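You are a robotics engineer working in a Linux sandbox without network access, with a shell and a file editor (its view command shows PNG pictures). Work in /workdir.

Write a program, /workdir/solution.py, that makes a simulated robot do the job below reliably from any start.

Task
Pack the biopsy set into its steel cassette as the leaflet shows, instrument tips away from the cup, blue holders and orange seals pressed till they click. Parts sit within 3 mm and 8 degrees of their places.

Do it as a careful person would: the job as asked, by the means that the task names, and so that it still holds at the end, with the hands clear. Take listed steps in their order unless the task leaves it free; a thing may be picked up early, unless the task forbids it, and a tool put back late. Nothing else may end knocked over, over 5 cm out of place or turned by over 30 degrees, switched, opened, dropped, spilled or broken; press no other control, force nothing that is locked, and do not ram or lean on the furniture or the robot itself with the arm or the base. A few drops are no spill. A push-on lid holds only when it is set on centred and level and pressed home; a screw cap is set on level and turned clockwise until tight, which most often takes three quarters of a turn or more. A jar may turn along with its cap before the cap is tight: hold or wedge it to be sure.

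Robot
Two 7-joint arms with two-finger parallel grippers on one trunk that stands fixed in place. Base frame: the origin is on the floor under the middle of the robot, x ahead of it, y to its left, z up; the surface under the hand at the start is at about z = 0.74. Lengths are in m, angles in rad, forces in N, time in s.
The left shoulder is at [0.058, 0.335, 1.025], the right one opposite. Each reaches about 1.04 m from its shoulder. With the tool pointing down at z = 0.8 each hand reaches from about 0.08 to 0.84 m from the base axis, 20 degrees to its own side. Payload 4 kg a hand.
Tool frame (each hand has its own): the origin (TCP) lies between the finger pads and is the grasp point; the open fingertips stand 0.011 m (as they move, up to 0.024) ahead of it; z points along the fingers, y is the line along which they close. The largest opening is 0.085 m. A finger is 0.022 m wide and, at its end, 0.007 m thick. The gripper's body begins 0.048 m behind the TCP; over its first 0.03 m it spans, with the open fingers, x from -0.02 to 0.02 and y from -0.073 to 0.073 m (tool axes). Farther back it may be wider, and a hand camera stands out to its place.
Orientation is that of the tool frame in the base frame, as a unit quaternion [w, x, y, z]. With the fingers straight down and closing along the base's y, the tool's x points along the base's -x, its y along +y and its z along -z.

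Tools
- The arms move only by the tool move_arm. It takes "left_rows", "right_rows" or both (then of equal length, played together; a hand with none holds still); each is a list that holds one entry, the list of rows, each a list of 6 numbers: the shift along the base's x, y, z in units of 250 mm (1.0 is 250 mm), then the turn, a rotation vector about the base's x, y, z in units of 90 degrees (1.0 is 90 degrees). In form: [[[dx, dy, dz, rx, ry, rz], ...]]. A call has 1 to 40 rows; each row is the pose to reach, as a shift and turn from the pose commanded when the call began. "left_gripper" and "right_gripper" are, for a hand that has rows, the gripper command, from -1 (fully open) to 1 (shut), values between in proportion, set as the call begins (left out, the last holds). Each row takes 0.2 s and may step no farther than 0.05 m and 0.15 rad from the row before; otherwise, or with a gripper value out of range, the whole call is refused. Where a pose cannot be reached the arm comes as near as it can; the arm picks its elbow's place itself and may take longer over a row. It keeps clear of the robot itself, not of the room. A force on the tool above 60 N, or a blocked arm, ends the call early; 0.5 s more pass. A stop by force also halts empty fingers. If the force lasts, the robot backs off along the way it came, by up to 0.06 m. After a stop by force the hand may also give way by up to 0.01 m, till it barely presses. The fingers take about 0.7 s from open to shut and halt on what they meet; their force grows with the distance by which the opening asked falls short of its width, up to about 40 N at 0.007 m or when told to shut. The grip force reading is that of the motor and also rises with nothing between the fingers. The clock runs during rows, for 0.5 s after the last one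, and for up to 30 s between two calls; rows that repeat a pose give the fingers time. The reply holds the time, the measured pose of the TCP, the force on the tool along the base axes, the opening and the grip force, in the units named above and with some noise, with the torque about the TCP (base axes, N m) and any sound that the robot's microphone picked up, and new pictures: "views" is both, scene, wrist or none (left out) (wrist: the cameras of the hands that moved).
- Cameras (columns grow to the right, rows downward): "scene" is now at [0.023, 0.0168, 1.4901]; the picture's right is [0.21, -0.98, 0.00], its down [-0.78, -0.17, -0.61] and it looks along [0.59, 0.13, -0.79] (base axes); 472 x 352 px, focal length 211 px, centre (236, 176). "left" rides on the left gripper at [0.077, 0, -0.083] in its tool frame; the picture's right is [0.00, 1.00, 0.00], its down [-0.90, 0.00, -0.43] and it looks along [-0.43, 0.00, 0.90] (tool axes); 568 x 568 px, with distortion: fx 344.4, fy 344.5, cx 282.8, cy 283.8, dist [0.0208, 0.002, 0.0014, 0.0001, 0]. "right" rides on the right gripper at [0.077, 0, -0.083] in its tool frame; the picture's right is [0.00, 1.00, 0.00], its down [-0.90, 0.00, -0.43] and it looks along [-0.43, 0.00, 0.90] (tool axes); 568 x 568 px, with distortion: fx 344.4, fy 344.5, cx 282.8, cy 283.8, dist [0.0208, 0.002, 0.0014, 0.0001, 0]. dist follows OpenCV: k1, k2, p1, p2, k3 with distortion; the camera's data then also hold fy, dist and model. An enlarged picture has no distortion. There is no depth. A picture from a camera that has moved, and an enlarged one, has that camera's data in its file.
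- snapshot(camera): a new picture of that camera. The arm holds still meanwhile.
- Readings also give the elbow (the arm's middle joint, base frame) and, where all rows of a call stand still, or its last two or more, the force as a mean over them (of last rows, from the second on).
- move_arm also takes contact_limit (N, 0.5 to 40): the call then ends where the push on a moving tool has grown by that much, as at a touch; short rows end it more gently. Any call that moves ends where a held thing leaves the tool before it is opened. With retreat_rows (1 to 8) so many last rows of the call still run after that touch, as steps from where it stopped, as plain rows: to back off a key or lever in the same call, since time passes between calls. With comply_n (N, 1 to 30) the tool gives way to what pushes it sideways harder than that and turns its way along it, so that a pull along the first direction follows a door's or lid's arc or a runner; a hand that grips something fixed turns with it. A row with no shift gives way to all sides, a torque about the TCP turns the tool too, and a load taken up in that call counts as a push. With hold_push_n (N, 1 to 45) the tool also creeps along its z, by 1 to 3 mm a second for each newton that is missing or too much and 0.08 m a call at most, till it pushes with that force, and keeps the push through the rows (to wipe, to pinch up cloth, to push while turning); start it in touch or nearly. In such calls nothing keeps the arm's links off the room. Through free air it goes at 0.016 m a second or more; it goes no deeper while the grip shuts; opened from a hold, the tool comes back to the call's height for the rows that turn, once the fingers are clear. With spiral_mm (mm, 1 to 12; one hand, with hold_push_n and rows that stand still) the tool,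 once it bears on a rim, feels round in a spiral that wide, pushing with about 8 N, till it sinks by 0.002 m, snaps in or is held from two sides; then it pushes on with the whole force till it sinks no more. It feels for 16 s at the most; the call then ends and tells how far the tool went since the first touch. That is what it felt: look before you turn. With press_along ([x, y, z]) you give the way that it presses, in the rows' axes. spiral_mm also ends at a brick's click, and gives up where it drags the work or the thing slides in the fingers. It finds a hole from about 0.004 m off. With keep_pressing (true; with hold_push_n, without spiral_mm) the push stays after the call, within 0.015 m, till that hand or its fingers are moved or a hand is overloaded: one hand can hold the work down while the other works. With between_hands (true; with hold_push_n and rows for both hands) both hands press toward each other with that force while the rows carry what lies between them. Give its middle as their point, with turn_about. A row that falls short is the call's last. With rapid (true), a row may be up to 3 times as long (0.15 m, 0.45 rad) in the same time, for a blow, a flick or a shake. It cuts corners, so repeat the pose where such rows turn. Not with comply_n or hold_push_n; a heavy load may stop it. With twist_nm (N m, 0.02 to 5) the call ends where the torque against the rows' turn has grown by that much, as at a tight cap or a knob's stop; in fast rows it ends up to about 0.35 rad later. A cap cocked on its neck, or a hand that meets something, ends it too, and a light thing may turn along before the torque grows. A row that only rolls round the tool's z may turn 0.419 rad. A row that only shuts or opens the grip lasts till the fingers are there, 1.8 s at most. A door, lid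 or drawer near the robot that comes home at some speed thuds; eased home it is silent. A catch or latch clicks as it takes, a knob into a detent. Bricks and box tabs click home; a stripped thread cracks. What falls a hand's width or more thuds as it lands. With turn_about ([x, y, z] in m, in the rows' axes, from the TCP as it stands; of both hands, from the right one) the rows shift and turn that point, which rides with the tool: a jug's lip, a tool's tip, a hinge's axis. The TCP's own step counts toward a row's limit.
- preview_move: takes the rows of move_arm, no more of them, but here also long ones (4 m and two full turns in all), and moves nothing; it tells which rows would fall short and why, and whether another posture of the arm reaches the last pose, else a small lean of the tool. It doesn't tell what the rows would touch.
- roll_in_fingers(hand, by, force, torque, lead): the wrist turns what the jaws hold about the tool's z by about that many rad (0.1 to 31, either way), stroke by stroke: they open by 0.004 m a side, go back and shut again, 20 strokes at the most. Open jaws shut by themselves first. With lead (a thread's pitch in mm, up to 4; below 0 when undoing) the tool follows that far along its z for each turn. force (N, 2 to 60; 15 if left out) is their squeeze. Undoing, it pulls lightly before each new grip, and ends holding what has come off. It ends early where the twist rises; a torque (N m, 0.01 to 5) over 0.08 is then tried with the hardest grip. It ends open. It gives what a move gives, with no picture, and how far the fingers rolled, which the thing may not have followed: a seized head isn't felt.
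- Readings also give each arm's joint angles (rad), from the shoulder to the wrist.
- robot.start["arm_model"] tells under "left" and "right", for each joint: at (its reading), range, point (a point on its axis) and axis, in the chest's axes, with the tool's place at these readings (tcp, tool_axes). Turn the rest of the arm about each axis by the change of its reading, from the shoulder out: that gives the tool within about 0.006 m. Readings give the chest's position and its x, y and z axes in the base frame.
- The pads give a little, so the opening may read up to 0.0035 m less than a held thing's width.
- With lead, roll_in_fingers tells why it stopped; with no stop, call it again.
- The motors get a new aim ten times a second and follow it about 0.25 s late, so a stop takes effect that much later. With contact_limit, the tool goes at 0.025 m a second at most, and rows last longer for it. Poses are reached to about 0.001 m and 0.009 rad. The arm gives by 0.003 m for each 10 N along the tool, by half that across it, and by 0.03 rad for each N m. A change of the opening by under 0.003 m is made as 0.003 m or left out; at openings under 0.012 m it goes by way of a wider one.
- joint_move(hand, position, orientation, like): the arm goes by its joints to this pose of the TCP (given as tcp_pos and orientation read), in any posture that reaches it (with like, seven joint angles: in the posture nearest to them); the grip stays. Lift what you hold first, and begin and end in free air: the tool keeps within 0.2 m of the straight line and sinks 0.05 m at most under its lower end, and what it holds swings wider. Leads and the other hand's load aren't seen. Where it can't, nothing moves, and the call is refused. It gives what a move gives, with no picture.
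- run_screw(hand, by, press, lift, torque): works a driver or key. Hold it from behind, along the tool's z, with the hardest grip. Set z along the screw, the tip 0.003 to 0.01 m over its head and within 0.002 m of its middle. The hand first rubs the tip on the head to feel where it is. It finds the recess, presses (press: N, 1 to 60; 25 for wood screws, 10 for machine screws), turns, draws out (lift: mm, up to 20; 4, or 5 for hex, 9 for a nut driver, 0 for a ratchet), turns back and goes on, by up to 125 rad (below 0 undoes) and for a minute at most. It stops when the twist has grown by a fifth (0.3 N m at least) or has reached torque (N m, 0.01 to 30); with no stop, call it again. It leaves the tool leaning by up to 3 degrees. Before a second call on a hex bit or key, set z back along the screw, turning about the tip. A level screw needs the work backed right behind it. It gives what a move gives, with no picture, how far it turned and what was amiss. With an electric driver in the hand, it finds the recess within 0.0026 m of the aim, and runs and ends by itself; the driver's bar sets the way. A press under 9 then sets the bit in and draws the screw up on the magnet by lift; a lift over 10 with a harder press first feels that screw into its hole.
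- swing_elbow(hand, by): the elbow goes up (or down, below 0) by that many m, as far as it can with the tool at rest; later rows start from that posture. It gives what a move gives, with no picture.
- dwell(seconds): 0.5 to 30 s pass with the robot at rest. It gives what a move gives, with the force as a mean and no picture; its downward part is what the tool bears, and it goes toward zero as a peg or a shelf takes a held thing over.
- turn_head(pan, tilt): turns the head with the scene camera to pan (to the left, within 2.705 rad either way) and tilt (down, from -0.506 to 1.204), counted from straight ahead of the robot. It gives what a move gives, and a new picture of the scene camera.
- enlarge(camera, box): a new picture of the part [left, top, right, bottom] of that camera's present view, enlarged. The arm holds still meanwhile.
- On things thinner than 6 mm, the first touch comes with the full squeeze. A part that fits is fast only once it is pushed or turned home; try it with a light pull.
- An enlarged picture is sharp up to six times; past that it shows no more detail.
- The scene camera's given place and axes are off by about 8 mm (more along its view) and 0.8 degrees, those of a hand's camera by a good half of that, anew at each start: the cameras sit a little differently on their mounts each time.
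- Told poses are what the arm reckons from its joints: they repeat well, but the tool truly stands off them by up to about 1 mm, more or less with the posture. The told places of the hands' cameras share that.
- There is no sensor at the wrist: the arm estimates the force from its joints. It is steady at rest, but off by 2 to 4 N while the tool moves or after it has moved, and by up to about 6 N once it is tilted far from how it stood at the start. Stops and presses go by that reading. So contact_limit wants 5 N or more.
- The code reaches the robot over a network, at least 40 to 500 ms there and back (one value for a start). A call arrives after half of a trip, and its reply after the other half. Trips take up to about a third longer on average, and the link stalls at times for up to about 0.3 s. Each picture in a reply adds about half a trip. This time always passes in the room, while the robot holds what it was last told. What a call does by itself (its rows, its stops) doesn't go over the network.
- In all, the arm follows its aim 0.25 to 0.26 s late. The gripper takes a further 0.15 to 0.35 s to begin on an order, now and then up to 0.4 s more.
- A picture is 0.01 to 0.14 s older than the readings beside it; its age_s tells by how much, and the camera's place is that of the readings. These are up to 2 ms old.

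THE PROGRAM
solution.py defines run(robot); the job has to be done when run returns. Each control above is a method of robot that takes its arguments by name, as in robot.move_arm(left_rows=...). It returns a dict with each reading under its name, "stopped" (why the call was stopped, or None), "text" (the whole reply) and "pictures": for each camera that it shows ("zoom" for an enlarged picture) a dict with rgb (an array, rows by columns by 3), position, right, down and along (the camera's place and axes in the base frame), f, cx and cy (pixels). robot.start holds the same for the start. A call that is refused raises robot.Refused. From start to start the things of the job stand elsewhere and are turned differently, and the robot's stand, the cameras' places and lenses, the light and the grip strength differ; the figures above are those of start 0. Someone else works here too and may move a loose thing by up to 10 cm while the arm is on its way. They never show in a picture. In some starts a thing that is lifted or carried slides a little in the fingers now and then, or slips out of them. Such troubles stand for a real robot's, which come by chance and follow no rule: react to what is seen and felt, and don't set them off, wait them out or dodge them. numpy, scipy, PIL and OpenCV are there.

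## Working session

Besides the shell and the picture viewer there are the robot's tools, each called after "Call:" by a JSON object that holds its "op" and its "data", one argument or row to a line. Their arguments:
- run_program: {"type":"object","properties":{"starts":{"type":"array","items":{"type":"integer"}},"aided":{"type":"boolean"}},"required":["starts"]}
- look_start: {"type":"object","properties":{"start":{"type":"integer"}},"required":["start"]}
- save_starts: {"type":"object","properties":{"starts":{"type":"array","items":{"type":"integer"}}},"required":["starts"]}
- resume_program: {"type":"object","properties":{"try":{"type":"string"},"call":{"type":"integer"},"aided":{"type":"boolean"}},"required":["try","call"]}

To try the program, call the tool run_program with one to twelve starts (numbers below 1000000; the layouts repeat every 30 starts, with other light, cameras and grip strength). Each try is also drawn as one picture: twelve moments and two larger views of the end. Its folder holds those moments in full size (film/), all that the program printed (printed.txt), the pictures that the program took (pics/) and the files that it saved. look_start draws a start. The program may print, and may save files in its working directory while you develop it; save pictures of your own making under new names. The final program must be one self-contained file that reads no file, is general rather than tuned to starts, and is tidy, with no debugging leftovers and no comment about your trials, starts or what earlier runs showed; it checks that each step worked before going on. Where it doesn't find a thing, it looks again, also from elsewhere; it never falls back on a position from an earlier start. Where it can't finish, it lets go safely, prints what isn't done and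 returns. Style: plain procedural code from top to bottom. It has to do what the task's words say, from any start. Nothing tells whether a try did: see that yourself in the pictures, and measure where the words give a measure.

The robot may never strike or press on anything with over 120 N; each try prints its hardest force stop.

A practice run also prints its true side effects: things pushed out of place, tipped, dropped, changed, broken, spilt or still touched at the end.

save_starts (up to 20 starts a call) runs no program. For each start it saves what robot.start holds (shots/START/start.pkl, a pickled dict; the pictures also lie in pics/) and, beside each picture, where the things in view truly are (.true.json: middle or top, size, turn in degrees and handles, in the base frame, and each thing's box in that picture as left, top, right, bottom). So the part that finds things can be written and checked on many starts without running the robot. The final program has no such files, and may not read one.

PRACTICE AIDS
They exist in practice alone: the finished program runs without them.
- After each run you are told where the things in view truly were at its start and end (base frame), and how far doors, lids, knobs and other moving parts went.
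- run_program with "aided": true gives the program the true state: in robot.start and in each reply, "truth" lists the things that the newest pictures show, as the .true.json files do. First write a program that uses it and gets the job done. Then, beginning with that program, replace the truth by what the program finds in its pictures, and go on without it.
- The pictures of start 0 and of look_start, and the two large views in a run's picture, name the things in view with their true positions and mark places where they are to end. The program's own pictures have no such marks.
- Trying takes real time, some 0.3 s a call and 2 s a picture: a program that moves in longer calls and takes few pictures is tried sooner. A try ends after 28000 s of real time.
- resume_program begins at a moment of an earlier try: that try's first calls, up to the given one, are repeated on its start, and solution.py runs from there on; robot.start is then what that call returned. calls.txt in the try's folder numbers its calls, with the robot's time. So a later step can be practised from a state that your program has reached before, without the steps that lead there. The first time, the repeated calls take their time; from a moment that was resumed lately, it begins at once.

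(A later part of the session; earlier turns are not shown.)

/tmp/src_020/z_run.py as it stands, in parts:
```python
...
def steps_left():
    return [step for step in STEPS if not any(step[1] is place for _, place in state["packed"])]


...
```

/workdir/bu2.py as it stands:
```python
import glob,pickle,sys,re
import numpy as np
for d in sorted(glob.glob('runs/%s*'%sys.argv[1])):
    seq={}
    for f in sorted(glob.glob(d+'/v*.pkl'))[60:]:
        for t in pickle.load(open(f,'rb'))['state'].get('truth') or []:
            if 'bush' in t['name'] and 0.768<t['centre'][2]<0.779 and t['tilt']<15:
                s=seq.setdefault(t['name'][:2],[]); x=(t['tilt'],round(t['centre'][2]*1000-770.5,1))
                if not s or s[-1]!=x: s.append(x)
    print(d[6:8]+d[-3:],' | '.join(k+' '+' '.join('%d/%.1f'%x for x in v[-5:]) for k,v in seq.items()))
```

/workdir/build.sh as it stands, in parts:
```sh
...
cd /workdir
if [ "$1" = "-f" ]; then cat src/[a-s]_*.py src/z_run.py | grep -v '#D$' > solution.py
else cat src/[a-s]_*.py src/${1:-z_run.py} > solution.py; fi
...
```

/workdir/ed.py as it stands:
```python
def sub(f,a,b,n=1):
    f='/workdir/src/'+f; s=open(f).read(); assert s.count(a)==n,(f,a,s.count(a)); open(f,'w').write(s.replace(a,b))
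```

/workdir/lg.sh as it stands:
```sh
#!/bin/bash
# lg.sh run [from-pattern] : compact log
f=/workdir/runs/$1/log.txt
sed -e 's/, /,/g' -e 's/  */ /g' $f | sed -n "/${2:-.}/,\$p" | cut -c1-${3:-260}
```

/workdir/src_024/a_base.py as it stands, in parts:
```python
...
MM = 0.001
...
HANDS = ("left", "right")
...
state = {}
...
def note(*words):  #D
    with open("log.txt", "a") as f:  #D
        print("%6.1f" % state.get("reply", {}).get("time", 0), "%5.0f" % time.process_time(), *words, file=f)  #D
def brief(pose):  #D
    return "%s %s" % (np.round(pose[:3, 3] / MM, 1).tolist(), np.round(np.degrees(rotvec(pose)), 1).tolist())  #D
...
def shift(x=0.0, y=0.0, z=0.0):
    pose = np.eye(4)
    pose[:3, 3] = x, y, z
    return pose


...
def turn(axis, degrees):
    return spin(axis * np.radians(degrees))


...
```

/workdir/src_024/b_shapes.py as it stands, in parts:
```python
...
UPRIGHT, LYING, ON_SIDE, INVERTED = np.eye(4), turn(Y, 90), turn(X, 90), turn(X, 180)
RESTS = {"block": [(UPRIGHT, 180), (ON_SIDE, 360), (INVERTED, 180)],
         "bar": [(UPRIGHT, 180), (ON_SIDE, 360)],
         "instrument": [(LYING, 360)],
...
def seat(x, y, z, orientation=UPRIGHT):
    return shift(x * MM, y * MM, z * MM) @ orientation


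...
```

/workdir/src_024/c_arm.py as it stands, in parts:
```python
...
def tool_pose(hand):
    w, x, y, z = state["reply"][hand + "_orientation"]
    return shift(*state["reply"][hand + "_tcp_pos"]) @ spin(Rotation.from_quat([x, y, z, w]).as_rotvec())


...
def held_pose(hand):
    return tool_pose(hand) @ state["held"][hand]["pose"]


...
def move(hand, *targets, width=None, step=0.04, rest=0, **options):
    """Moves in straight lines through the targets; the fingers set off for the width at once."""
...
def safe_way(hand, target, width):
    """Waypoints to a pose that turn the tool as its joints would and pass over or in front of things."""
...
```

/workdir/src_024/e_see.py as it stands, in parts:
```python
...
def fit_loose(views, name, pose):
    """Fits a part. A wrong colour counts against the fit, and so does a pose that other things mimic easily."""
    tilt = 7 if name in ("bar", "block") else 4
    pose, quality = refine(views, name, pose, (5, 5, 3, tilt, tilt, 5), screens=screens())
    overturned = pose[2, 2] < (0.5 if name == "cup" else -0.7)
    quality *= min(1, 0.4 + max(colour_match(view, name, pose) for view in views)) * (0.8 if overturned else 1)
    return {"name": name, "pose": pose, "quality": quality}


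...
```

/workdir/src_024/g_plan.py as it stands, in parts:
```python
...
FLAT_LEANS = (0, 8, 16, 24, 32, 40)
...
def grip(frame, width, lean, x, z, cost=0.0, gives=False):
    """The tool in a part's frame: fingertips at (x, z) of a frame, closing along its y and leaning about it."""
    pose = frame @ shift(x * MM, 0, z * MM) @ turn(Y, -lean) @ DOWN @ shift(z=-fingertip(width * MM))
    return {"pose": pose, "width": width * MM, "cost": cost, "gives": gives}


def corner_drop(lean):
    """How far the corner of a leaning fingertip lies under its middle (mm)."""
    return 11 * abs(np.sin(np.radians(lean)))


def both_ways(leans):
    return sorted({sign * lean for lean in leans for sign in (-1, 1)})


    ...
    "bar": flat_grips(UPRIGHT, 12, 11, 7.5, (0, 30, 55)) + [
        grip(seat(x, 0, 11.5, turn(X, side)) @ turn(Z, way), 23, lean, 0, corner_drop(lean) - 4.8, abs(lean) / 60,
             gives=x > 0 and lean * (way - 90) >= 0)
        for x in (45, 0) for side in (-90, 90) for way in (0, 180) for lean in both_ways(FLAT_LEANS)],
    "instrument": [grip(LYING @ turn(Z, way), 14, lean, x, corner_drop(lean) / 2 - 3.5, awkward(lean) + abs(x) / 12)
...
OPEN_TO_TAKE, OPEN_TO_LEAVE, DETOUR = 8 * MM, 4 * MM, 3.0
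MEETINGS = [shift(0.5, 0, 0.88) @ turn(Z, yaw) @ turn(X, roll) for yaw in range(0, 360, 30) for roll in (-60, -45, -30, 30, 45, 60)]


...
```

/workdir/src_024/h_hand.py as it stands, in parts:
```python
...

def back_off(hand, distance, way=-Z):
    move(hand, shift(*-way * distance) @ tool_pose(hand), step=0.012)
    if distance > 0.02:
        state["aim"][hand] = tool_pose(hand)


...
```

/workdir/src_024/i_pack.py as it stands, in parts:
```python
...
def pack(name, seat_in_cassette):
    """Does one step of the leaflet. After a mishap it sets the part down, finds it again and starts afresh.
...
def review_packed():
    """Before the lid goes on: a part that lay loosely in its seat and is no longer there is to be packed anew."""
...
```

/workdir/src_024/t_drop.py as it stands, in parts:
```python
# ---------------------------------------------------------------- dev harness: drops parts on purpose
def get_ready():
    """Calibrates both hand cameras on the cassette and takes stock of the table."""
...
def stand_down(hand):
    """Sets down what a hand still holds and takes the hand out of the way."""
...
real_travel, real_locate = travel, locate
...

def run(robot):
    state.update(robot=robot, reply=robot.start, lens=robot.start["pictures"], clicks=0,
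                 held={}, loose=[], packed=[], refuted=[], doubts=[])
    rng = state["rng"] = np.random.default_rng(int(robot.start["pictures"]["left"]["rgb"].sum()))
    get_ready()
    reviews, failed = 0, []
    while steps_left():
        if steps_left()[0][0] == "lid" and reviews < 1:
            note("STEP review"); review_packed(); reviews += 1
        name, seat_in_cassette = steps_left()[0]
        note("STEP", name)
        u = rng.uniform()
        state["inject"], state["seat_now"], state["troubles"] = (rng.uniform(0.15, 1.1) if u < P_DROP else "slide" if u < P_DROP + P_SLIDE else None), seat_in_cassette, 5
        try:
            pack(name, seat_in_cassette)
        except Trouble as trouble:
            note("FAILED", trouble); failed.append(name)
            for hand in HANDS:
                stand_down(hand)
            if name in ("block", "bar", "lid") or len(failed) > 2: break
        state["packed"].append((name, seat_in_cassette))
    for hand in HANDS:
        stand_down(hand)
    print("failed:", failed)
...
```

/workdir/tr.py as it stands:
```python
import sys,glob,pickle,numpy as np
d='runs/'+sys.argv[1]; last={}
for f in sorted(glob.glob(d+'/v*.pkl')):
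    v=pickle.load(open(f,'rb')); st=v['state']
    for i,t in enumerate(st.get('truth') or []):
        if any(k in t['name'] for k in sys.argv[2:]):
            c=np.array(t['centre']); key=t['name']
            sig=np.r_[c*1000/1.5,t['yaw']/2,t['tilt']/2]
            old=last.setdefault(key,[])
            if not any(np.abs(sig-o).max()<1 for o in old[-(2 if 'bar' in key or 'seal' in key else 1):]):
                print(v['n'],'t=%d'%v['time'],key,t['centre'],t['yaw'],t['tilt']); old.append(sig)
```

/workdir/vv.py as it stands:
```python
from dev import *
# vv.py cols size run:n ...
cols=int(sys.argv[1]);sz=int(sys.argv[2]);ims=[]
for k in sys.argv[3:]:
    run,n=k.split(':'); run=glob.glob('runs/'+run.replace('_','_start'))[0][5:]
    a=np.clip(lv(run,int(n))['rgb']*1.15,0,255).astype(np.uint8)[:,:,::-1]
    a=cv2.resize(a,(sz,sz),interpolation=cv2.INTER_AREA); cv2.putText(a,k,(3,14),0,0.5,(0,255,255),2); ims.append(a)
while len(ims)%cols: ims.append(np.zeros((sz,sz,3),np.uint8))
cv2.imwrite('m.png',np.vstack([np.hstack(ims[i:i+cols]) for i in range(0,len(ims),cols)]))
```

```bash
cd /workdir && ./lg.sh 024_start63 "." 250 | awk '$1>385 && $1<423' | cut -c1-250; python3 tr.py runs/024_start63 "notched silicone bar" | tail -22 | head -14
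```

```text
 386.1 54 photo 41 left
 386.1 55 examine bar 0.87/0 0.87/1 [646.1,299.6,752.5] [62.9,77.4,67.6] TRUE est-true [0.5,-0.4,-0.9] yaw 90.0 tilt 91 (est 91.8)
 386.1 55 settled [646.1,299.6,753.9] [62.9,77.4,67.6] TRUE est-true [0.5,-0.4,0.5] yaw 90.0 tilt 91 (est 91.8)
 386.1 58 stock bar 2.00 [653,300,754]; seal 0.96 [566,-379,749]; black bush 0.93 [691,-298,760]; seal 0.90 [546,-329,749]; white bush 0.89 [655,-220,769]; yellow obturator 0.81 [511,272,765]; lid 0.80 [503,0,767]; pink bush 0.77 [404,-172,762]; vial
 386.1 58 plan bar 3.53 17 | take left g71 0.1 [662,258,777,-4,6,95] | meeting left g71 0.0 [455,-1,902,-30,0,0] | take right g6 0.4 [503,-30,897,-11,88,-152] | seat right g6 0.1 [662,-6,787,0,-8,0]
 395.8 59 l [662.7,258.8,822.0] [-3.9,6.3,95.1] err [0.5,0.5,-0.0] F [0.2,0.1,-0.3] w 0.0314 0.0 stops so far: 1
 397.4 59 photo 42 left
 397.4 59 last look bar 0.72 0.98 [-0.4,0.3,-0.2] [0.1,-0.0,0.1] TRUE est-true [0.1,-0.0,0.3] yaw 90.0 tilt 91 (est 91.8)
 399.4 59 l [662.4,258.9,798.3] [-3.9,6.3,95.1] err [0.4,0.3,-0.4] F [0.7,0.8,1.2] w 0.0314 0.1 stops so far: 1
 400.9 59 l [662.4,259.0,798.5] [-3.9,6.2,95.6] err [0.7,0.6,-0.5] F [-0.2,0.0,2.8] w 0.0314 0.1 stops so far: 1
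 402.4 59 l [661.5,259.1,798.7] [-3.9,6.2,95.6] err [0.1,0.9,-0.5] F [-0.9,-0.4,1.4] w 0.0314 0.1 stops so far: 1
 403.9 59 l [661.5,257.9,798.6] [-3.9,6.2,95.6] err [-0.2,0.0,-0.6] F [-1.3,1.0,2.1] w 0.0314 0.1 stops so far: 1
 406.5 59 l [661.5,258.5,776.6] [-3.9,6.2,95.6] err [-0.2,0.6,-0.7] F [0.2,-1.1,0.2] w 0.0314 0.1 stops so far: 1
 408.0 59 l [661.6,258.6,776.8] [-3.9,6.2,95.6] err [-0.1,0.7,-0.5] F [0.1,-1.1,0.3] w 0.0 32.9 stops so far: 1
 409.5 59 l [661.6,258.6,776.8] [-3.9,6.2,95.6] err [-0.1,0.7,-0.5] F [0.2,-1.2,0.3] w 0.0307 0.0 stops so far: 1
 411.1 59 l [661.5,258.6,821.5] [-3.9,6.2,95.6] err [-0.1,0.0,-0.3] F [1.0,0.0,1.6] w 0.0307 0.2 stops so far: 1
 411.1 59 TROUBLE bar the fingers missed it
 415.9 59 l [537.6,253.5,870.3] [-1.4,-18.1,-10.0] err [0.6,0.8,-0.2] F [0.7,2.1,-0.4] w 0.0851 0.1 stops so far: 1
 417.4 59 photo 43 left
 420.2 59 l [623.4,358.2,875.2] [0.2,-13.0,1.8] err [0.3,0.6,0.0] F [-0.1,-1.2,-0.5] w 0.0851 0.0 stops so far: 1
 421.8 59 photo 44 left
 421.8 61 examine bar 0.02/0 0.05/1 [648.2,302.2,746.9] [42.9,56.6,63.6] TRUE est-true [-29.2,-71.0,5.5] yaw -178.0 tilt 90 (est 66.9)
 421.8 63 stock seal 0.96 [566,-379,749]; black bush 0.93 [691,-298,760]; seal 0.90 [546,-329,749]; white bush 0.89 [655,-220,769]; lid 0.80 [503,0,767]; yellow obturator 0.80 [511,272,765]; pink bush 0.77 [404,-172,762]; vial 0.76 [401,-26,767]; pur
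```

```bash
cd /workdir && python3 bu2.py 024; grep -h "CHECK.*bush" runs/024_start63/log.txt runs/024_start43/log.txt runs/024_start72/log.txt| sed 's/ \+/ /g' | cut -c1-150; ./lg.sh 024_start72 "INSERTED pink" 200 | head -8
```

```text
24t11 
24t40 wh 1/0.5 3/0.5 2/0.5 | bl 0/0.5 3/0.5 | pi 0/0.5 2/0.5
24t41 wh 0/0.5 3/0.5 | bl 7/3.5 4/0.5 3/0.5 | pi 2/3.5 0/0.5
24t43 wh 1/1.5 3/0.5 | bl 1/3.5 5/0.5 | pi 3/3.5 3/0.5
24t45 wh 3/1.5 0/0.5 | bl 2/0.5 1/0.5 | pi 3/3.5 0/-0.5 0/0.5
24t49 wh 1/0.5 4/0.5 | bl 1/0.5 4/0.5 | pi 7/2.5 0/0.5
24t63 wh 1/0.5 4/0.5 | bl 0/0.5 5/0.5 4/0.5 5/0.5 4/0.5 | pi 1/2.5 5/0.5 4/0.5
24t70 wh 3/0.5 0/0.5 | bl 1/0.5 3/0.5 | pi 0/0.5 5/0.5
24t71 wh 2/0.5 1/0.5 | bl 3/0.5 | pi 4/3.5 1/0.5
24t72 wh 3/1.5 1/0.5 | bl 6/3.5 3/0.5 | pi 8/4.5 3/0.5 2/0.5
24t73 wh 0/0.5 3/0.5 | bl 3/3.5 5/0.5 2/0.5 | pi 1/3.5 1/0.5
24t74 wh 1/0.5 2/0.5 | bl 1/5.5 6/0.5 3/0.5 | pi 4/1.5 3/0.5
 862.8 94 CHECK white bush 0.90 [0.4, 0.3, -0.5] [-0.3, -0.3, -0.0] TRUE est-true [-0.2, 0.2, -0.6] yaw -52.0 tilt 1 (est 0.4)
 887.0 95 CHECK white bush 0.90 [-0.9, -0.4, -0.4] [1.4, -3.1, 0.0] TRUE est-true [0.1, -0.2, -0.5] yaw -52.0 tilt 4 (est 3.4)
 945.6 98 CHECK black bush 0.84 [0.5, 0.3, -0.5] [0.2, 0.2, 0.3] TRUE est-true [0.2, -0.6, -0.4] yaw 80.0 tilt 0 (est 0.2)
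 974.1 98 CHECK black bush 0.82 [-1.4, -0.8, -0.4] [1.6, -5.9, 0.1] TRUE est-true [1.1, -0.5, -0.5] yaw 80.0 tilt 5 (est 6.1)
 998.1 99 CHECK black bush 0.82 [-1.1, -0.5, -0.5] [0.7, -5.1, -0.0] TRUE est-true [0.4, -0.6, -0.6] yaw 80.0 tilt 4 (est 5.2)
1025.7 100 CHECK black bush 0.83 [-1.5, -0.6, -0.5] [2.8, -3.3, 0.1] TRUE est-true [0.1, -0.1, -0.6] yaw 80.0 tilt 5 (est 4.3)
1093.1 103 CHECK pink bush 0.89 [0.6, 0.4, 2.0] [-0.6, 0.8, 0.1] TRUE est-true [0.4, -0.5, -0.1] yaw 127.0 tilt 1 (est 1.0)
1120.6 104 CHECK pink bush 0.88 [-1.5, -0.3, -0.4] [1.7, -4.0, -0.0] TRUE est-true [-0.2, -0.1, -0.5] yaw 127.0 tilt 5 (est 4.3)
 746.4 84 CHECK white bush 0.88 [0.5, 0.2, 1.3] [0.3, -0.1, -0.1] TRUE est-true [0.0, 0.6, -0.4] yaw -91.0 tilt 1 (est 0.4)
 770.3 85 CHECK white bush 0.87 [-0.7, 0.1, -0.4] [0.6, -2.6, -0.1] TRUE est-true [0.2, 0.2, -1.3] yaw -91.0 tilt 3 (est 2.6)
 826.6 88 CHECK black bush 0.80 [0.5, -0.1, 3.2] [-0.0, 0.6, 0.4] TRUE est-true [0.4, 0.3, -0.3] yaw -76.0 tilt 1 (est 0.6)
 853.0 88 CHECK black bush 0.79 [0.6, 1.3, -0.2] [-2.4, 2.1, -0.2] TRUE est-true [0.3, 0.2, -0.9] yaw -76.0 tilt 5 (est 3.2)
 911.3 91 CHECK pink bush 0.86 [1.3, 0.5, 2.7] [-1.3, 2.7, 0.0] TRUE est-true [0.5, 0.3, -0.8] yaw 128.0 tilt 3 (est 3.0)
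 939.1 92 CHECK pink bush 0.85 [-0.8, -0.1, -0.3] [0.5, -3.8, 0.0] TRUE est-true [0.3, 0.0, -0.9] yaw 128.0 tilt 3 (est 3.8)
 649.4 82 CHECK white bush 0.87 [1.0, 0.2, 0.9] [0.3, 2.1, -0.1] TRUE est-true [-0.1, -0.1, -0.1] yaw 110.0 tilt 3 (est 2.1)
 673.3 82 CHECK white bush 0.87 [-0.6, 0.3, -0.5] [0.0, -1.1, -0.0] TRUE est-true [-0.5, 0.2, -0.6] yaw 110.0 tilt 1 (est 1.1)
 724.8 86 CHECK black bush 0.81 [1.8, 0.6, 2.6] [0.2, 6.3, 0.1] TRUE est-true [-0.2, 0.5, -0.5] yaw 34.0 tilt 6 (est 6.3)
 748.3 86 CHECK black bush 0.80 [-1.1, 0.1, -0.2] [1.3, -1.4, 0.0] TRUE est-true [0.2, 0.2, -0.3] yaw 34.0 tilt 3 (est 1.9)
 805.9 89 CHECK pink bush 0.86 [2.5, 0.8, 3.6] [-2.3, 7.0, -0.2] TRUE est-true [-0.4, 0.1, -0.4] yaw -53.0 tilt 8 (est 7.4)
 831.1 90 CHECK pink bush 0.86 [-1.1, -0.3, -0.4] [0.2, -3.0, 0.0] TRUE est-true [0.2, 0.3, -0.4] yaw -53.0 tilt 3 (est 3.0)
 792.1 88 INSERTED pink bush -4.9 clicks 0
 793.2 88 r [662.9,-185.9,793.0] [0.9,-9.3,14.6] err [1.2,0.2,0.2] F [1.9,-0.6,2.4] w 0.0122 31.1
 794.4 88 r [662.9,-186.0,793.0] [1.0,-9.2,14.6] err [1.9,0.3,0.3] F [4.1,-0.1,1.3] w 0.0122 30.4
 795.5 88 r [663.2,-185.7,793.1] [1.2,-8.6,14.7] err [2.9,0.7,0.5] F [5.6,0.6,2.4] w 0.0122 30.7
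 796.7 88 r [663.1,-185.8,793.1] [1.2,-8.6,14.7] err [3.7,0.8,0.7] F [6.8,1.4,3.1] w 0.0122 30.0
 798.6 88 r [663.1,-185.7,793.0] [1.2,-8.6,14.7] err [3.7,0.9,0.6] F [-0.8,0.1,4.8] w 0.0167 0.0
 799.9 88 r [663.5,-185.6,838.6] [1.2,-8.7,14.6] err [0.4,0.1,0.6] F [-2.7,0.7,0.9] w 0.0167 0.1
 801.5 88 r [641.3,-250.4,901.1] [1.0,-13.3,7.9] err [-0.2,-0.4,0.0] F [-1.6,-2.6,0.7] w 0.0851 0.0
```

```bash
cd /workdir && cat > e.py <<'E'
from ed import sub
sub('b_shapes.py','"bar": [(UPRIGHT, 180), (ON_SIDE, 360)],','"bar": [(UPRIGHT, 180), (ON_SIDE, 360), (INVERTED, 180)],')
sub('g_plan.py','''        grip(seat(x, 0, 11.5, turn(X, side)) @ turn(Z, way), 23, lean, 0, corner_drop(lean) - 4.8, abs(lean) / 60,
             gives=x > 0 and lean * (way - 90) >= 0)
        for x in (45, 0) for side in (-90, 90) for way in (0, 180) for lean in both_ways(FLAT_LEANS)],''','''        grip(seat(x, 0, 11.5, turn(X, side)) @ turn(Z, way), width, lean, 0, corner_drop(lean) - 4.8, abs(lean) / 60,
             gives=x > 0 and lean * (way - 90) >= 0)
        for x in (45, 0) for side, width in ((-90, 23), (90, 23), (180, 12)) for way in (0, 180) for lean in both_ways(FLAT_LEANS)],''')
sub('g_plan.py','''MEETINGS = [shift(0.5, 0, 0.88) @ turn(Z, yaw) @ turn(X, roll) for yaw in range(0, 360, 30) for roll in (-60, -45, -30, 30, 45, 60)]''','''MEETINGS = [shift(0.5, 0, 0.88) @ turn(Z, yaw) @ turn(X, roll)
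            for yaw in range(0, 360, 30) for roll in both_ways((30, 45, 60, 135))]''')
sub('h_hand.py','''def back_off(hand, distance, way=-Z):
    move(hand, shift(*-way * distance) @ tool_pose(hand), step=0.012)
''','''def back_off(hand, distance, way=-Z):
    """Takes the load off the arm where it stands, so that the fingers drag nothing aside, and withdraws."""
    here = tool_pose(hand)
    move(hand, here, here, shift(*-way * distance) @ here, step=0.012)
''')
E
python3 e.py; cat ex1.py; grep -n "photo\|examine" runs/024_start11/log.txt | awk '$2>238 && $2<250 || $2>394 && $2<410' | cut -c1-150
```

```text
from dev import *
# replays examine() on saved views: ex1.py run n name
R,n,name=sys.argv[1],int(sys.argv[2]),sys.argv[3]
views=[lv(R,k) for k in (n,n+1)]; state.update(views[1]['state'])
import dev; dev.look_twice=lambda *a: views
part=max((p for p in state['loose'] if p['name']==name),key=lambda p:p['quality'])
p=examine(part)
if p:
    goal=state['cassette']@[s for s in steps_left() if s[0]==name][0][1]
    print('in place',in_place(p,goal))
    try: plan(name,goal,p)
    except Trouble as e: print(e)
134: 242.5    53     photo 34 left
136: 245.8    53     photo 35 left
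137: 245.8    58 examine bar 0.44/0 0.44/1 [577.4, 302.7, 747.1] [-8.3, -7.4, 155.7] TRUE est-true [2.1, 2.9, 0.5] yaw -116.0 tilt 167 (est 8.0)
246: 394.9    69     photo 48 left
252: 399.0    70     photo 49 left
254: 402.5    70     photo 50 left
255: 402.5    75 examine bar 0.56/0 0.56/1 [667.2, 76.4, 751.3] [-1.4, 0.1, -0.1] TRUE est-true [1.2, -0.3, -0.2] yaw 90.0 tilt 180 (est 1.4)
```

```bash
cd /workdir && sed -i 's/in_place(p,goal)/in_place(p,goal,SEATED)/' ex1.py && time python3 ex1.py 024_start11 34 bar | grep -v stock; python3 ex1.py 024_start11 49 bar | grep -v stock; python3 vv.py 2 500 024_11:34 024_11:35
```

```text
examine bar 0.50/0 0.60/1 [575.4, 301.0, 767.9] [38.2, 172.2, -17.6] TRUE est-true [1.4, -0.3, -1.3] yaw -116.0 tilt 167 (est 168.3)
settled [575.4, 301.0, 770.2] [38.2, 172.2, -17.6] TRUE est-true [1.4, -0.3, 1.0] yaw -116.0 tilt 167 (est 168.3)
examine bar 0.67/0 0.67/1 [575.3, 301.0, 767.9] [38.2, 172.2, -17.6] TRUE est-true [1.4, -0.3, -1.3] yaw -116.0 tilt 167 (est 168.3)
settled [575.3, 301.0, 770.2] [38.2, 172.2, -17.6] TRUE est-true [1.4, -0.3, 1.0] yaw -116.0 tilt 167 (est 168.3)
in place False
plan bar 11.06 327 | take left g82 0.0 [616, 284, 781, -12, -3, -25] | meeting left g82 0.0 [545, 5, 885, -45, 0, 0] | take right g104 0.0 [500, -21, 885, 45, 0, 0] | place right g104 0.9 [529, -379, 766, 0, 0, -90] | take right g60 0.9 [529, -334, 766, 0, 0, 90] | meeting right g60 0.0 [545, -10, 899, 60, 0, 0] | take left g6 0.0 [497, 17, 910, -30, -8, 2] | seat left g6 0.1 [661, 79, 787, 0, -8, 0]
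examine bar 0.62/0 0.62/1 [666.6, 77.0, 774.3] [178.9, -0.1, -0.4] TRUE est-true [0.6, -0.2, -0.2] yaw 90.0 tilt 180 (est 178.9)
settled [666.1, 76.6, 776.3] [-180.0, 0.1, 0.0] TRUE est-true [0.1, -0.4, 1.8] yaw 90.0 tilt 180 (est 180.0)
in place False
plan bar 11.08 449 | take left g93 0.0 [621, 77, 784, 0, 0, 0] | meeting left g93 0.0 [455, 5, 885, -45, 0, 0] | take right g104 0.0 [500, -21, 885, 45, 0, 0] | place right g104 0.9 [529, -379, 766, 0, 0, -90] | take right g60 0.9 [529, -334, 766, 0, 0, 90] | meeting right g60 0.0 [545, -10, 899, 60, 0, 0] | take left g6 0.0 [497, 17, 910, -30, -8, 2] | seat left g6 0.1 [664, 77, 787, 0, -8, 0]
real	0m18.591s
user	0m18.444s
sys	0m0.123s
```

View /workdir/m.png

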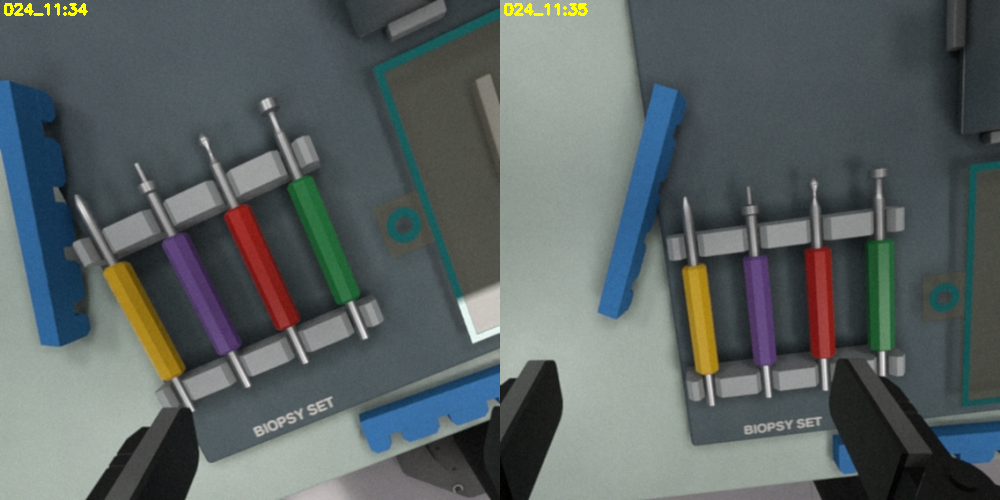

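```bash
cd /workdir && python3 - <<'E'
from ed import sub
sub('e_see.py','''    overturned = pose[2, 2] < (0.5 if name == "cup" else -0.7)''','''    overturned = name != "bar" and pose[2, 2] < (0.5 if name == "cup" else -0.7)''')
E
cat > ls1.py <<'E'
import glob,re,sys,numpy as np
for d in sorted(glob.glob('runs/%s*'%sys.argv[1])):
    L=open(d+'/log.txt').read().splitlines()
    for i,l in enumerate(L):
        if 'LOST' in l and not any('INJECT' in x for x in L[i-5:i]):
            k=max(j for j in range(i) if 'last look' in L[j])
            mv=[x for x in L[k:i] if ' err ' in x]
            P=np.array([eval(re.search(r'\[.*?\]',x).group(0)) for x in mv]); T=[float(x.split()[0]) for x in mv]
            g=P[:,2].argmin(); g+=abs(P[min(g+1,len(P)-1),2]-P[g,2])<1
            print(d[5:],l.split('LOST')[1],'calls after grip',len(mv)-1-g,'dt %.1f'%(T[-1]-T[g]),'moved',(P[-1]-P[g]).round(),(re.findall(r'row \d+',mv[-1])))
E
python3 ls1.py "0[12]"
```

```text
Traceback (most recent call last):
  File "/workdir/ls1.py", line 3, in <module>
    L=open(d+'/log.txt').read().splitlines()
      ~~~~^^^^^^^^^^^^^^
FileNotFoundError: [Errno 2] No such file or directory: 'runs/013_start1/log.txt'
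```

```bash
cd /workdir && python3 ls1.py "01[6-9]"; python3 ls1.py 02; ls -d runs/01[6-9]* runs/02[0234]* | wc -l
```

```text
020_start33  black bush calls after grip 2 dt 2.7 moved [-1.  3. 74.] ['row 5']
020_start64  block calls after grip 2 dt 4.9 moved [-55. 169.  20.] []
021_start68  bar calls after grip 2 dt 4.4 moved [-103. -168.   90.] ['row 9']
021_start69  red probe calls after grip 2 dt 2.2 moved [-0.  0. 15.] ['row 3']
022_start15  yellow obturator calls after grip 1 dt 1.6 moved [-0.  0. 30.] ['row 4']
022_start17  seal calls after grip 2 dt 4.8 moved [-67. 115.  60.] ['row 10']
022_start63  cup calls after grip 2 dt 4.3 moved [-16. 103.  50.] ['row 8']
023_start41  green tamper calls after grip 2 dt 3.0 moved [11. -8. 55.] ['row 5']
024_start11  bar calls after grip 2 dt 3.2 moved [ -37. -184.   80.] ['row 7']
024_start41  yellow obturator calls after grip 1 dt 1.4 moved [ 0.  1. 31.] ['row 4']
024_start41  seal calls after grip 2 dt 4.0 moved [  2. 135.  76.] ['row 9']
024_start74  bar calls after grip 2 dt 3.3 moved [ -25. -135.   64.] ['row 5']
59Traceback (most recent call last):
  File "/workdir/ls1.py", line 3, in <module>
    L=open(d+'/log.txt').read().splitlines()
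      ~~~~^^^^^^^^^^^^^^
FileNotFoundError: [Errno 2] No such file or directory: 'runs/016_start0/log.txt'
```

```bash
cd /workdir && python3 - <<'E'
s=open('src/z_run.py').read()
head=s[:s.index('def run(robot):')].replace('the job','dev harness: drops parts on purpose')
open('src/t_drop.py','w').write(head+'''real_travel = travel
def travel(hand, target, width=None):
    todo = state.get("inject")
    if todo is not None and hand in state["held"] and len(state["held"]) == 1:
        state["inject"] = None
        if todo == "slide":
            d = shift(z=-state["rng"].uniform(3, 10) * MM)
            state["held"][hand]["pose"] = d @ state["held"][hand]["pose"]
            note("INJECT slide", brief(d))
            return real_travel(hand, target, width)
        way = safe_way(hand, target, 0)
        k = min(todo, len(way) - 1)
        move(hand, *way[:k + 1])
        note("INJECT drop", k, len(way), brief(held_pose(hand)))
        held = state["held"].pop(hand)
        move(hand, *(way[k + 1:k + 4] or way[-1:]), width=held["width"] + 0.012)
        state["held"][hand] = held
        move(hand, width=0)
    return real_travel(hand, target, width)


def run(robot):
    state.update(robot=robot, reply=robot.start, lens=robot.start["pictures"], clicks=0,
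                 held={}, loose=[], packed=[], refuted=[], doubts=[])
    rng = state["rng"] = np.random.default_rng(int(robot.start["pictures"]["left"]["rgb"].sum()))
    get_ready()
    reviews, failed = 0, []
    while steps_left():
        if steps_left()[0][0] == "lid" and reviews < 1:
            note("STEP review"); review_packed(); reviews += 1
        name, seat_in_cassette = steps_left()[0]
        note("STEP", name)
        u = rng.uniform() + (len(state["packed"]) < 2)
        state["inject"], state["troubles"] = (int(rng.integers(0, 8)) if u < P_DROP else "slide" if u < P_DROP + P_SLIDE else None), 4
        try:
            pack(name, seat_in_cassette)
        except Trouble as trouble:
            note("FAILED", trouble); failed.append(name)
            for hand in HANDS:
                stand_down(hand)
            if name in ("block", "bar", "lid") or len(failed) > 2: break
        state["packed"].append((name, seat_in_cassette))
    for hand in HANDS:
        stand_down(hand)
    print("failed:", failed)
P_DROP, P_SLIDE = 0.4, 0.1
''')
E
./build.sh t_drop.py
```

```text
1713 solution.py
```

Call:
{"op": "run_program", "data": {
  "starts": [11,75,76,77,78,79,92,94],
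  "aided": true
}}

```text
start 11: the program ran to its end; ended at 1782 s after 1032 calls; force stops 0; side effects: none; picture: runs/025_start11/film.png
truly, at the start (base frame, m): ball probe middle [0.518, 0.204, 0.765], turned 180.0 degrees; blunt obturator middle [0.518, 0.272, 0.765], turned 180.0 degrees; tissue tamper middle [0.518, 0.17, 0.765], turned 180.0 degrees; depth gauge middle [0.517, 0.239, 0.765], turned -180.0 degrees; white guide bush middle [0.699, -0.296, 0.754], turned -116.0 degrees; black guide bush middle [0.655, -0.307, 0.746], turned -13.0 degrees; pink guide bush middle [0.705, -0.171, 0.762], turned -41.0 degrees; small steel cup middle [0.581, -0.271, 0.762], turned -2.0 degrees; steam indicator vial middle [0.48, -0.323, 0.756], turned 107.0 degrees; cassette lid middle [0.502, 0.0, 0.766], turned -90.0 degrees; notched silicone bar middle [0.576, 0.394, 0.746], turned 118.0 degrees; notched silicone bar middle [0.393, 0.131, 0.746], turned -2.0 degrees; silicone guide block middle [0.695, -0.255, 0.755], turned -90.0 degrees; tamper seal middle [0.663, -0.33, 0.748], turned 91.0 degrees; tamper seal middle [0.792, -0.224, 0.748], turned -4.0 degrees; biopsy set board middle [0.585, 0.0, 0.755], turned -90.0 degrees
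truly, at the end (base frame, m): ball probe middle [0.62, 0.041, 0.769], turned -90.0 degrees; blunt obturator middle [0.65, 0.043, 0.769], turned -90.0 degrees; tissue tamper middle [0.68, 0.044, 0.769], turned -90.0 degrees; depth gauge middle [0.71, 0.043, 0.769], turned -90.0 degrees; white guide bush middle [0.616, -0.086, 0.771], turned -112.0 degrees; black guide bush middle [0.64, -0.087, 0.771], turned -7.0 degrees; pink guide bush middle [0.666, -0.086, 0.771], turned -62.0 degrees; small steel cup middle [0.706, -0.075, 0.766], turned -48.0 degrees; steam indicator vial middle [0.645, -0.051, 0.768], turned -120.0 degrees; cassette lid middle [0.665, 0.0, 0.798], turned -90.0 degrees; notched silicone bar middle [0.665, 0.077, 0.764], turned 90.0 degrees; notched silicone bar middle [0.665, -0.007, 0.764], turned 90.0 degrees; silicone guide block middle [0.641, -0.087, 0.76], turned -90.0 degrees; tamper seal middle [0.665, -0.131, 0.8], turned -70.0 degrees; tamper seal middle [0.665, 0.129, 0.8], turned 25.0 degrees
failed: []

start 75: the program ran to its end; ended at 2579 s after 1205 calls; force stops 0; side effects: none; picture: runs/025_start75/film.png
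truly, at the start (base frame, m): ball probe middle [0.518, 0.204, 0.765], turned 180.0 degrees; blunt obturator middle [0.518, 0.272, 0.765], turned 180.0 degrees; tissue tamper middle [0.518, 0.17, 0.765], turned 180.0 degrees; depth gauge middle [0.517, 0.239, 0.765], turned -180.0 degrees; white guide bush middle [0.713, -0.339, 0.754], turned -69.0 degrees; black guide bush middle [0.674, -0.244, 0.762], turned -149.0 degrees; pink guide bush middle [0.781, -0.212, 0.746], turned -93.0 degrees; small steel cup middle [0.583, -0.383, 0.754], turned -42.0 degrees; steam indicator vial middle [0.485, -0.331, 0.756], turned 98.0 degrees; cassette lid middle [0.502, 0.0, 0.766], turned -90.0 degrees; notched silicone bar middle [0.707, 0.291, 0.754], turned 79.0 degrees; notched silicone bar middle [0.639, 0.408, 0.746], turned -119.0 degrees; silicone guide block middle [0.723, -0.274, 0.755], turned -17.0 degrees; tamper seal middle [0.427, -0.337, 0.748], turned -145.0 degrees; tamper seal middle [0.631, -0.167, 0.756], turned 58.0 degrees; biopsy set board middle [0.585, 0.0, 0.755], turned -90.0 degrees
truly, at the end (base frame, m): ball probe middle [0.62, 0.044, 0.769], turned -90.0 degrees; blunt obturator middle [0.65, 0.043, 0.769], turned -90.0 degrees; tissue tamper middle [0.68, 0.044, 0.769], turned -90.0 degrees; depth gauge middle [0.71, 0.044, 0.769], turned -90.0 degrees; white guide bush middle [0.615, -0.085, 0.771], turned -25.0 degrees; pink guide bush middle [0.666, -0.086, 0.771], turned 36.0 degrees; small steel cup middle [0.707, -0.074, 0.766], turned -61.0 degrees; steam indicator vial middle [0.644, -0.049, 0.768], turned -174.0 degrees; cassette lid middle [0.665, -0.001, 0.798], turned -90.0 degrees; notched silicone bar middle [0.665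, 0.078, 0.764], turned 90.0 degrees; notched silicone bar middle [0.665, -0.006, 0.764], turned 90.0 degrees; silicone guide block middle [0.64, -0.086, 0.76], turned -90.0 degrees; tamper seal middle [0.664, -0.13, 0.8], turned -158.0 degrees
failed: ['black bush']

start 76: the program ran to its end; ended at 1956 s after 1041 calls; force stops 0; side effects: none; picture: runs/025_start76/film.png
truly, at the start (base frame, m): ball probe middle [0.518, 0.254, 0.765], turned 180.0 degrees; blunt obturator middle [0.518, 0.322, 0.765], turned 180.0 degrees; tissue tamper middle [0.518, 0.22, 0.765], turned 180.0 degrees; depth gauge middle [0.517, 0.289, 0.765], turned -180.0 degrees; white guide bush middle [0.61, -0.175, 0.762], turned -90.0 degrees; black guide bush middle [0.61, -0.215, 0.762], turned -90.0 degrees; pink guide bush middle [0.396, -0.224, 0.754], turned -109.0 degrees; small steel cup middle [0.527, -0.309, 0.754], turned -82.0 degrees; steam indicator vial middle [0.599, -0.277, 0.756], turned 13.0 degrees; cassette lid middle [0.502, 0.05, 0.766], turned -90.0 degrees; notched silicone bar middle [0.736, 0.332, 0.754], turned 85.0 degrees; notched silicone bar middle [0.608, 0.415, 0.746], turned 74.0 degrees; silicone guide block middle [0.695, -0.205, 0.755], turned -90.0 degrees; tamper seal middle [0.803, -0.201, 0.748], turned -63.0 degrees; tamper seal middle [0.802, -0.298, 0.748], turned -28.0 degrees; biopsy set board middle [0.585, 0.05, 0.755], turned -90.0 degrees
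truly, at the end (base frame, m): ball probe middle [0.621, 0.099, 0.769], turned -91.0 degrees; blunt obturator middle [0.651, 0.095, 0.769], turned -90.0 degrees; tissue tamper middle [0.68, 0.095, 0.769], turned -90.0 degrees; depth gauge middle [0.711, 0.095, 0.769], turned -91.0 degrees; white guide bush middle [0.616, -0.034, 0.771], turned -112.0 degrees; black guide bush middle [0.642, -0.034, 0.771], turned -98.0 degrees; pink guide bush middle [0.667, -0.035, 0.771], turned -79.0 degrees; small steel cup middle [0.708, -0.023, 0.766], turned -31.0 degrees; steam indicator vial middle [0.646, 0.001, 0.768], turned 70.0 degrees; cassette lid middle [0.666, 0.052, 0.798], turned -90.0 degrees; notched silicone bar middle [0.666, 0.129, 0.764], turned -90.0 degrees; notched silicone bar middle [0.666, 0.045, 0.764], turned -90.0 degrees; silicone guide block middle [0.641, -0.034, 0.76], turned -90.0 degrees; tamper seal middle [0.665, -0.079, 0.8], turned 20.0 degrees
failed: ['red probe']

start 77: the program ran to its end; ended at 1938 s after 972 calls; force stops 0; side effects: none; picture: runs/025_start77/film.png
truly, at the start (base frame, m): ball probe middle [0.468, 0.204, 0.765], turned 180.0 degrees; blunt obturator middle [0.468, 0.272, 0.765], turned 180.0 degrees; tissue tamper middle [0.468, 0.17, 0.765], turned 180.0 degrees; depth gauge middle [0.467, 0.239, 0.765], turned -180.0 degrees; white guide bush middle [0.584, -0.229, 0.762], turned 77.0 degrees; black guide bush middle [0.56, -0.265, 0.762], turned -90.0 degrees; pink guide bush middle [0.642, -0.169, 0.762], turned -61.0 degrees; small steel cup middle [0.522, -0.378, 0.754], turned -37.0 degrees; cassette lid middle [0.452, 0.0, 0.766], turned -90.0 degrees; notched silicone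 bar middle [0.658, 0.273, 0.754], turned -152.0 degrees; notched silicone bar middle [0.625, 0.2, 0.759], turned -90.0 degrees; silicone guide block middle [0.665, -0.285, 0.755], turned 6.0 degrees; tamper seal middle [0.392, -0.335, 0.748], turned -72.0 degrees; tamper seal middle [0.714, -0.304, 0.748], turned 49.0 degrees; biopsy set board middle [0.535, 0.0, 0.755], turned -90.0 degrees; instrument cassette middle [0.615, 0.0, 0.775], turned -90.0 degrees
truly, at the end (base frame, m): ball probe middle [0.573, 0.048, 0.769], turned -90.0 degrees; blunt obturator middle [0.602, 0.043, 0.769], turned -90.0 degrees; tissue tamper middle [0.632, 0.045, 0.769], turned -90.0 degrees; depth gauge middle [0.662, 0.043, 0.769], turned -90.0 degrees; white guide bush middle [0.568, -0.086, 0.771], turned 67.0 degrees; black guide bush middle [0.593, -0.085, 0.771], turned -77.0 degrees; pink guide bush middle [0.618, -0.085, 0.771], turned -53.0 degrees; small steel cup middle [0.659, -0.074, 0.766], turned -83.0 degrees; steam indicator vial middle [0.598, -0.049, 0.768], turned -137.0 degrees; cassette lid middle [0.617, 0.0, 0.798], turned -90.0 degrees; notched silicone bar middle [0.618, 0.078, 0.764], turned 90.0 degrees; notched silicone bar middle [0.617, -0.006, 0.764], turned -90.0 degrees; silicone guide block middle [0.593, -0.085, 0.76], turned 90.0 degrees; tamper seal middle [0.617, -0.13, 0.8], turned 118.0 degrees
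failed: ['red probe']

start 78: the program ran to its end; ended at 3492 s after 1759 calls; force stops 0; side effects: none; picture: runs/025_start78/film.png
truly, at the start (base frame, m): ball probe middle [0.618, 0.254, 0.765], turned 180.0 degrees; blunt obturator middle [0.618, 0.322, 0.765], turned 180.0 degrees; tissue tamper middle [0.618, 0.22, 0.765], turned 180.0 degrees; depth gauge middle [0.617, 0.289, 0.765], turned -180.0 degrees; white guide bush middle [0.749, -0.173, 0.762], turned 79.0 degrees; black guide bush middle [0.715, -0.249, 0.754], turned -70.0 degrees; pink guide bush middle [0.499, -0.223, 0.746], turned -103.0 degrees; small steel cup middle [0.503, -0.163, 0.759], turned 72.0 degrees; steam indicator vial middle [0.59, -0.193, 0.764], turned -145.0 degrees; cassette lid middle [0.602, 0.05, 0.766], turned -90.0 degrees; notched silicone bar middle [0.79, 0.367, 0.751], turned 90.0 degrees; notched silicone bar middle [0.651, 0.447, 0.746], turned 163.0 degrees; silicone guide block middle [0.782, -0.216, 0.755], turned 2.0 degrees; tamper seal middle [0.786, -0.308, 0.748], turned -119.0 degrees; tamper seal middle [0.498, 0.066, 0.748], turned 84.0 degrees; biopsy set board middle [0.685, 0.05, 0.755], turned -90.0 degrees
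truly, at the end (base frame, m): ball probe middle [0.636, 0.219, 0.77], turned -167.0 degrees; blunt obturator middle [0.75, 0.093, 0.769], turned -90.0 degrees; tissue tamper middle [0.78, 0.093, 0.769], turned -90.0 degrees; depth gauge middle [0.81, 0.093, 0.769], turned -90.0 degrees; white guide bush middle [0.716, -0.036, 0.771], turned 66.0 degrees; black guide bush middle [0.74, -0.036, 0.771], turned -70.0 degrees; pink guide bush middle [0.766, -0.036, 0.771], turned 24.0 degrees; small steel cup middle [0.807, -0.024, 0.766], turned 93.0 degrees; steam indicator vial middle [0.745, 0.0, 0.768], turned -133.0 degrees; cassette lid middle [0.765, 0.05, 0.798], turned -90.0 degrees; notched silicone bar middle [0.765, 0.128, 0.764], turned 89.0 degrees; notched silicone bar middle [0.765, 0.044, 0.764], turned 90.0 degrees; silicone guide block middle [0.74, -0.036, 0.76], turned 90.0 degrees; tamper seal middle [0.764, -0.08, 0.8], turned -31.0 degrees; tamper seal middle [0.765, 0.18, 0.8], turned 65.0 degrees
failed: ['red probe', 'red probe']

start 79: the program ran to its end; ended at 5294 s after 2201 calls; force stops 0; side effects: none; picture: runs/025_start79/film.png
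truly, at the start (base frame, m): ball probe middle [0.518, 0.204, 0.765], turned 180.0 degrees; blunt obturator middle [0.518, 0.272, 0.765], turned 180.0 degrees; tissue tamper middle [0.518, 0.17, 0.765], turned 180.0 degrees; depth gauge middle [0.517, 0.239, 0.765], turned -180.0 degrees; white guide bush middle [0.61, -0.225, 0.762], turned -90.0 degrees; black guide bush middle [0.61, -0.265, 0.762], turned -90.0 degrees; pink guide bush middle [0.755, -0.391, 0.754], turned 130.0 degrees; small steel cup middle [0.735, -0.341, 0.754], turned -18.0 degrees; steam indicator vial middle [0.386, 0.084, 0.756], turned 76.0 degrees; cassette lid middle [0.502, 0.0, 0.766], turned -90.0 degrees; notched silicone bar middle [0.765, 0.263, 0.753], turned 0.0 degrees; notched silicone bar middle [0.547, 0.362, 0.746], turned 58.0 degrees; silicone guide block middle [0.678, -0.227, 0.755], turned 126.0 degrees; tamper seal middle [0.423, -0.321, 0.748], turned -82.0 degrees; tamper seal middle [0.645, -0.334, 0.748], turned 141.0 degrees; biopsy set board middle [0.585, 0.0, 0.755], turned -90.0 degrees
truly, at the end (base frame, m): ball probe middle [0.62, 0.044, 0.769], turned -90.0 degrees; blunt obturator middle [0.65, 0.044, 0.769], turned -91.0 degrees; tissue tamper middle [0.68, 0.043, 0.769], turned -90.0 degrees; depth gauge middle [0.71, 0.045, 0.769], turned -90.0 degrees; small steel cup middle [0.738, -0.341, 0.754], turned -16.0 degrees; steam indicator vial middle [0.645, -0.05, 0.768], turned 60.0 degrees; cassette lid middle [0.502, 0.0, 0.766], turned -90.0 degrees; notched silicone bar middle [0.665, -0.006, 0.764], turned -90.0 degrees; notched silicone bar middle [0.665, 0.078, 0.764], turned 90.0 degrees; silicone guide block middle [0.64, -0.086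, 0.76], turned 90.0 degrees; tamper seal middle [0.423, -0.321, 0.748], turned -82.0 degrees; tamper seal middle [0.645, -0.334, 0.748], turned 141.0 degrees
failed: ['pink bush', 'cup', 'cup']

start 92: the program ran to its end; ended at 2022 s after 1151 calls; force stops 0; side effects: none; picture: runs/025_start92/film.png
truly, at the start (base frame, m): ball probe middle [0.518, 0.254, 0.765], turned 180.0 degrees; blunt obturator middle [0.518, 0.322, 0.765], turned 180.0 degrees; tissue tamper middle [0.518, 0.22, 0.765], turned 180.0 degrees; depth gauge middle [0.517, 0.289, 0.765], turned -180.0 degrees; white guide bush middle [0.61, -0.175, 0.762], turned -90.0 degrees; black guide bush middle [0.571, -0.251, 0.754], turned -171.0 degrees; pink guide bush middle [0.492, -0.274, 0.754], turned -139.0 degrees; small steel cup middle [0.835, -0.27, 0.754], turned 22.0 degrees; steam indicator vial middle [0.753, -0.218, 0.764], turned 77.0 degrees; cassette lid middle [0.502, 0.05, 0.766], turned -90.0 degrees; notched silicone bar middle [0.629, 0.365, 0.752], turned 90.0 degrees; notched silicone bar middle [0.495, 0.462, 0.746], turned -69.0 degrees; silicone guide block middle [0.695, -0.205, 0.755], turned -90.0 degrees; tamper seal middle [0.399, -0.072, 0.748], turned -176.0 degrees; tamper seal middle [0.465, -0.33, 0.748], turned 138.0 degrees; biopsy set board middle [0.585, 0.05, 0.755], turned -90.0 degrees
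truly, at the end (base frame, m): ball probe middle [0.621, 0.092, 0.769], turned -90.0 degrees; blunt obturator middle [0.651, 0.092, 0.769], turned -91.0 degrees; tissue tamper middle [0.681, 0.093, 0.769], turned -90.0 degrees; depth gauge middle [0.712, 0.091, 0.769], turned -90.0 degrees; white guide bush middle [0.616, -0.036, 0.771], turned -113.0 degrees; black guide bush middle [0.642, -0.036, 0.771], turned 174.0 degrees; pink guide bush middle [0.667, -0.037, 0.771], turned -144.0 degrees; small steel cup middle [0.708, -0.025, 0.766], turned 8.0 degrees; steam indicator vial middle [0.645, -0.001, 0.768], turned 110.0 degrees; cassette lid middle [0.666, 0.049, 0.798], turned -91.0 degrees; notched silicone bar middle [0.666, 0.043, 0.764], turned -90.0 degrees; notched silicone bar middle [0.667, 0.127, 0.764], turned 90.0 degrees; silicone guide block middle [0.641, -0.037, 0.76], turned -91.0 degrees; tamper seal middle [0.399, -0.072, 0.748], turned -176.0 degrees; tamper seal middle [0.665, -0.081, 0.8], turned -57.0 degrees
failed: ['seal']

start 94: the program ran to its end; ended at 4348 s after 2067 calls; force stops 0; side effects: none; picture: runs/025_start94/film.png
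truly, at the start (base frame, m): ball probe middle [0.568, 0.254, 0.765], turned 180.0 degrees; blunt obturator middle [0.568, 0.322, 0.765], turned 180.0 degrees; tissue tamper middle [0.568, 0.22, 0.765], turned 180.0 degrees; depth gauge middle [0.567, 0.289, 0.765], turned -180.0 degrees; white guide bush middle [0.66, -0.175, 0.762], turned -90.0 degrees; black guide bush middle [0.675, -0.231, 0.762], turned 171.0 degrees; pink guide bush middle [0.566, -0.312, 0.754], turned -18.0 degrees; small steel cup middle [0.862, -0.29, 0.754], turned 47.0 degrees; steam indicator vial middle [0.448, 0.056, 0.756], turned 50.0 degrees; cassette lid middle [0.552, 0.05, 0.766], turned -90.0 degrees; notched silicone bar middle [0.572, 0.425, 0.746], turned -6.0 degrees; notched silicone bar middle [0.784, 0.424, 0.746], turned -34.0 degrees; silicone guide block middle [0.745, -0.205, 0.755], turned -90.0 degrees; tamper seal middle [0.438, 0.175, 0.748], turned -148.0 degrees; tamper seal middle [0.434, -0.144, 0.748], turned -118.0 degrees; biopsy set board middle [0.635, 0.05, 0.755], turned -90.0 degrees
truly, at the end (base frame, m): ball probe middle [0.671, 0.094, 0.769], turned -89.0 degrees; blunt obturator middle [0.701, 0.093, 0.769], turned -90.0 degrees; tissue tamper middle [0.73, 0.094, 0.769], turned -90.0 degrees; depth gauge middle [0.761, 0.092, 0.769], turned -90.0 degrees; white guide bush middle [0.667, -0.036, 0.771], turned -110.0 degrees; pink guide bush middle [0.717, -0.036, 0.771], turned -37.0 degrees; small steel cup middle [0.759, -0.024, 0.766], turned -67.0 degrees; steam indicator vial middle [0.696, -0.001, 0.768], turned -12.0 degrees; cassette lid middle [0.716, 0.049, 0.798], turned -90.0 degrees; notched silicone bar middle [0.716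, 0.128, 0.764], turned 90.0 degrees; notched silicone bar middle [0.716, 0.044, 0.764], turned 90.0 degrees; silicone guide block middle [0.692, -0.036, 0.76], turned -90.0 degrees; tamper seal middle [0.716, 0.18, 0.8], turned 109.0 degrees; tamper seal middle [0.716, -0.08, 0.8], turned -138.0 degrees
failed: ['cup', 'cup']
```

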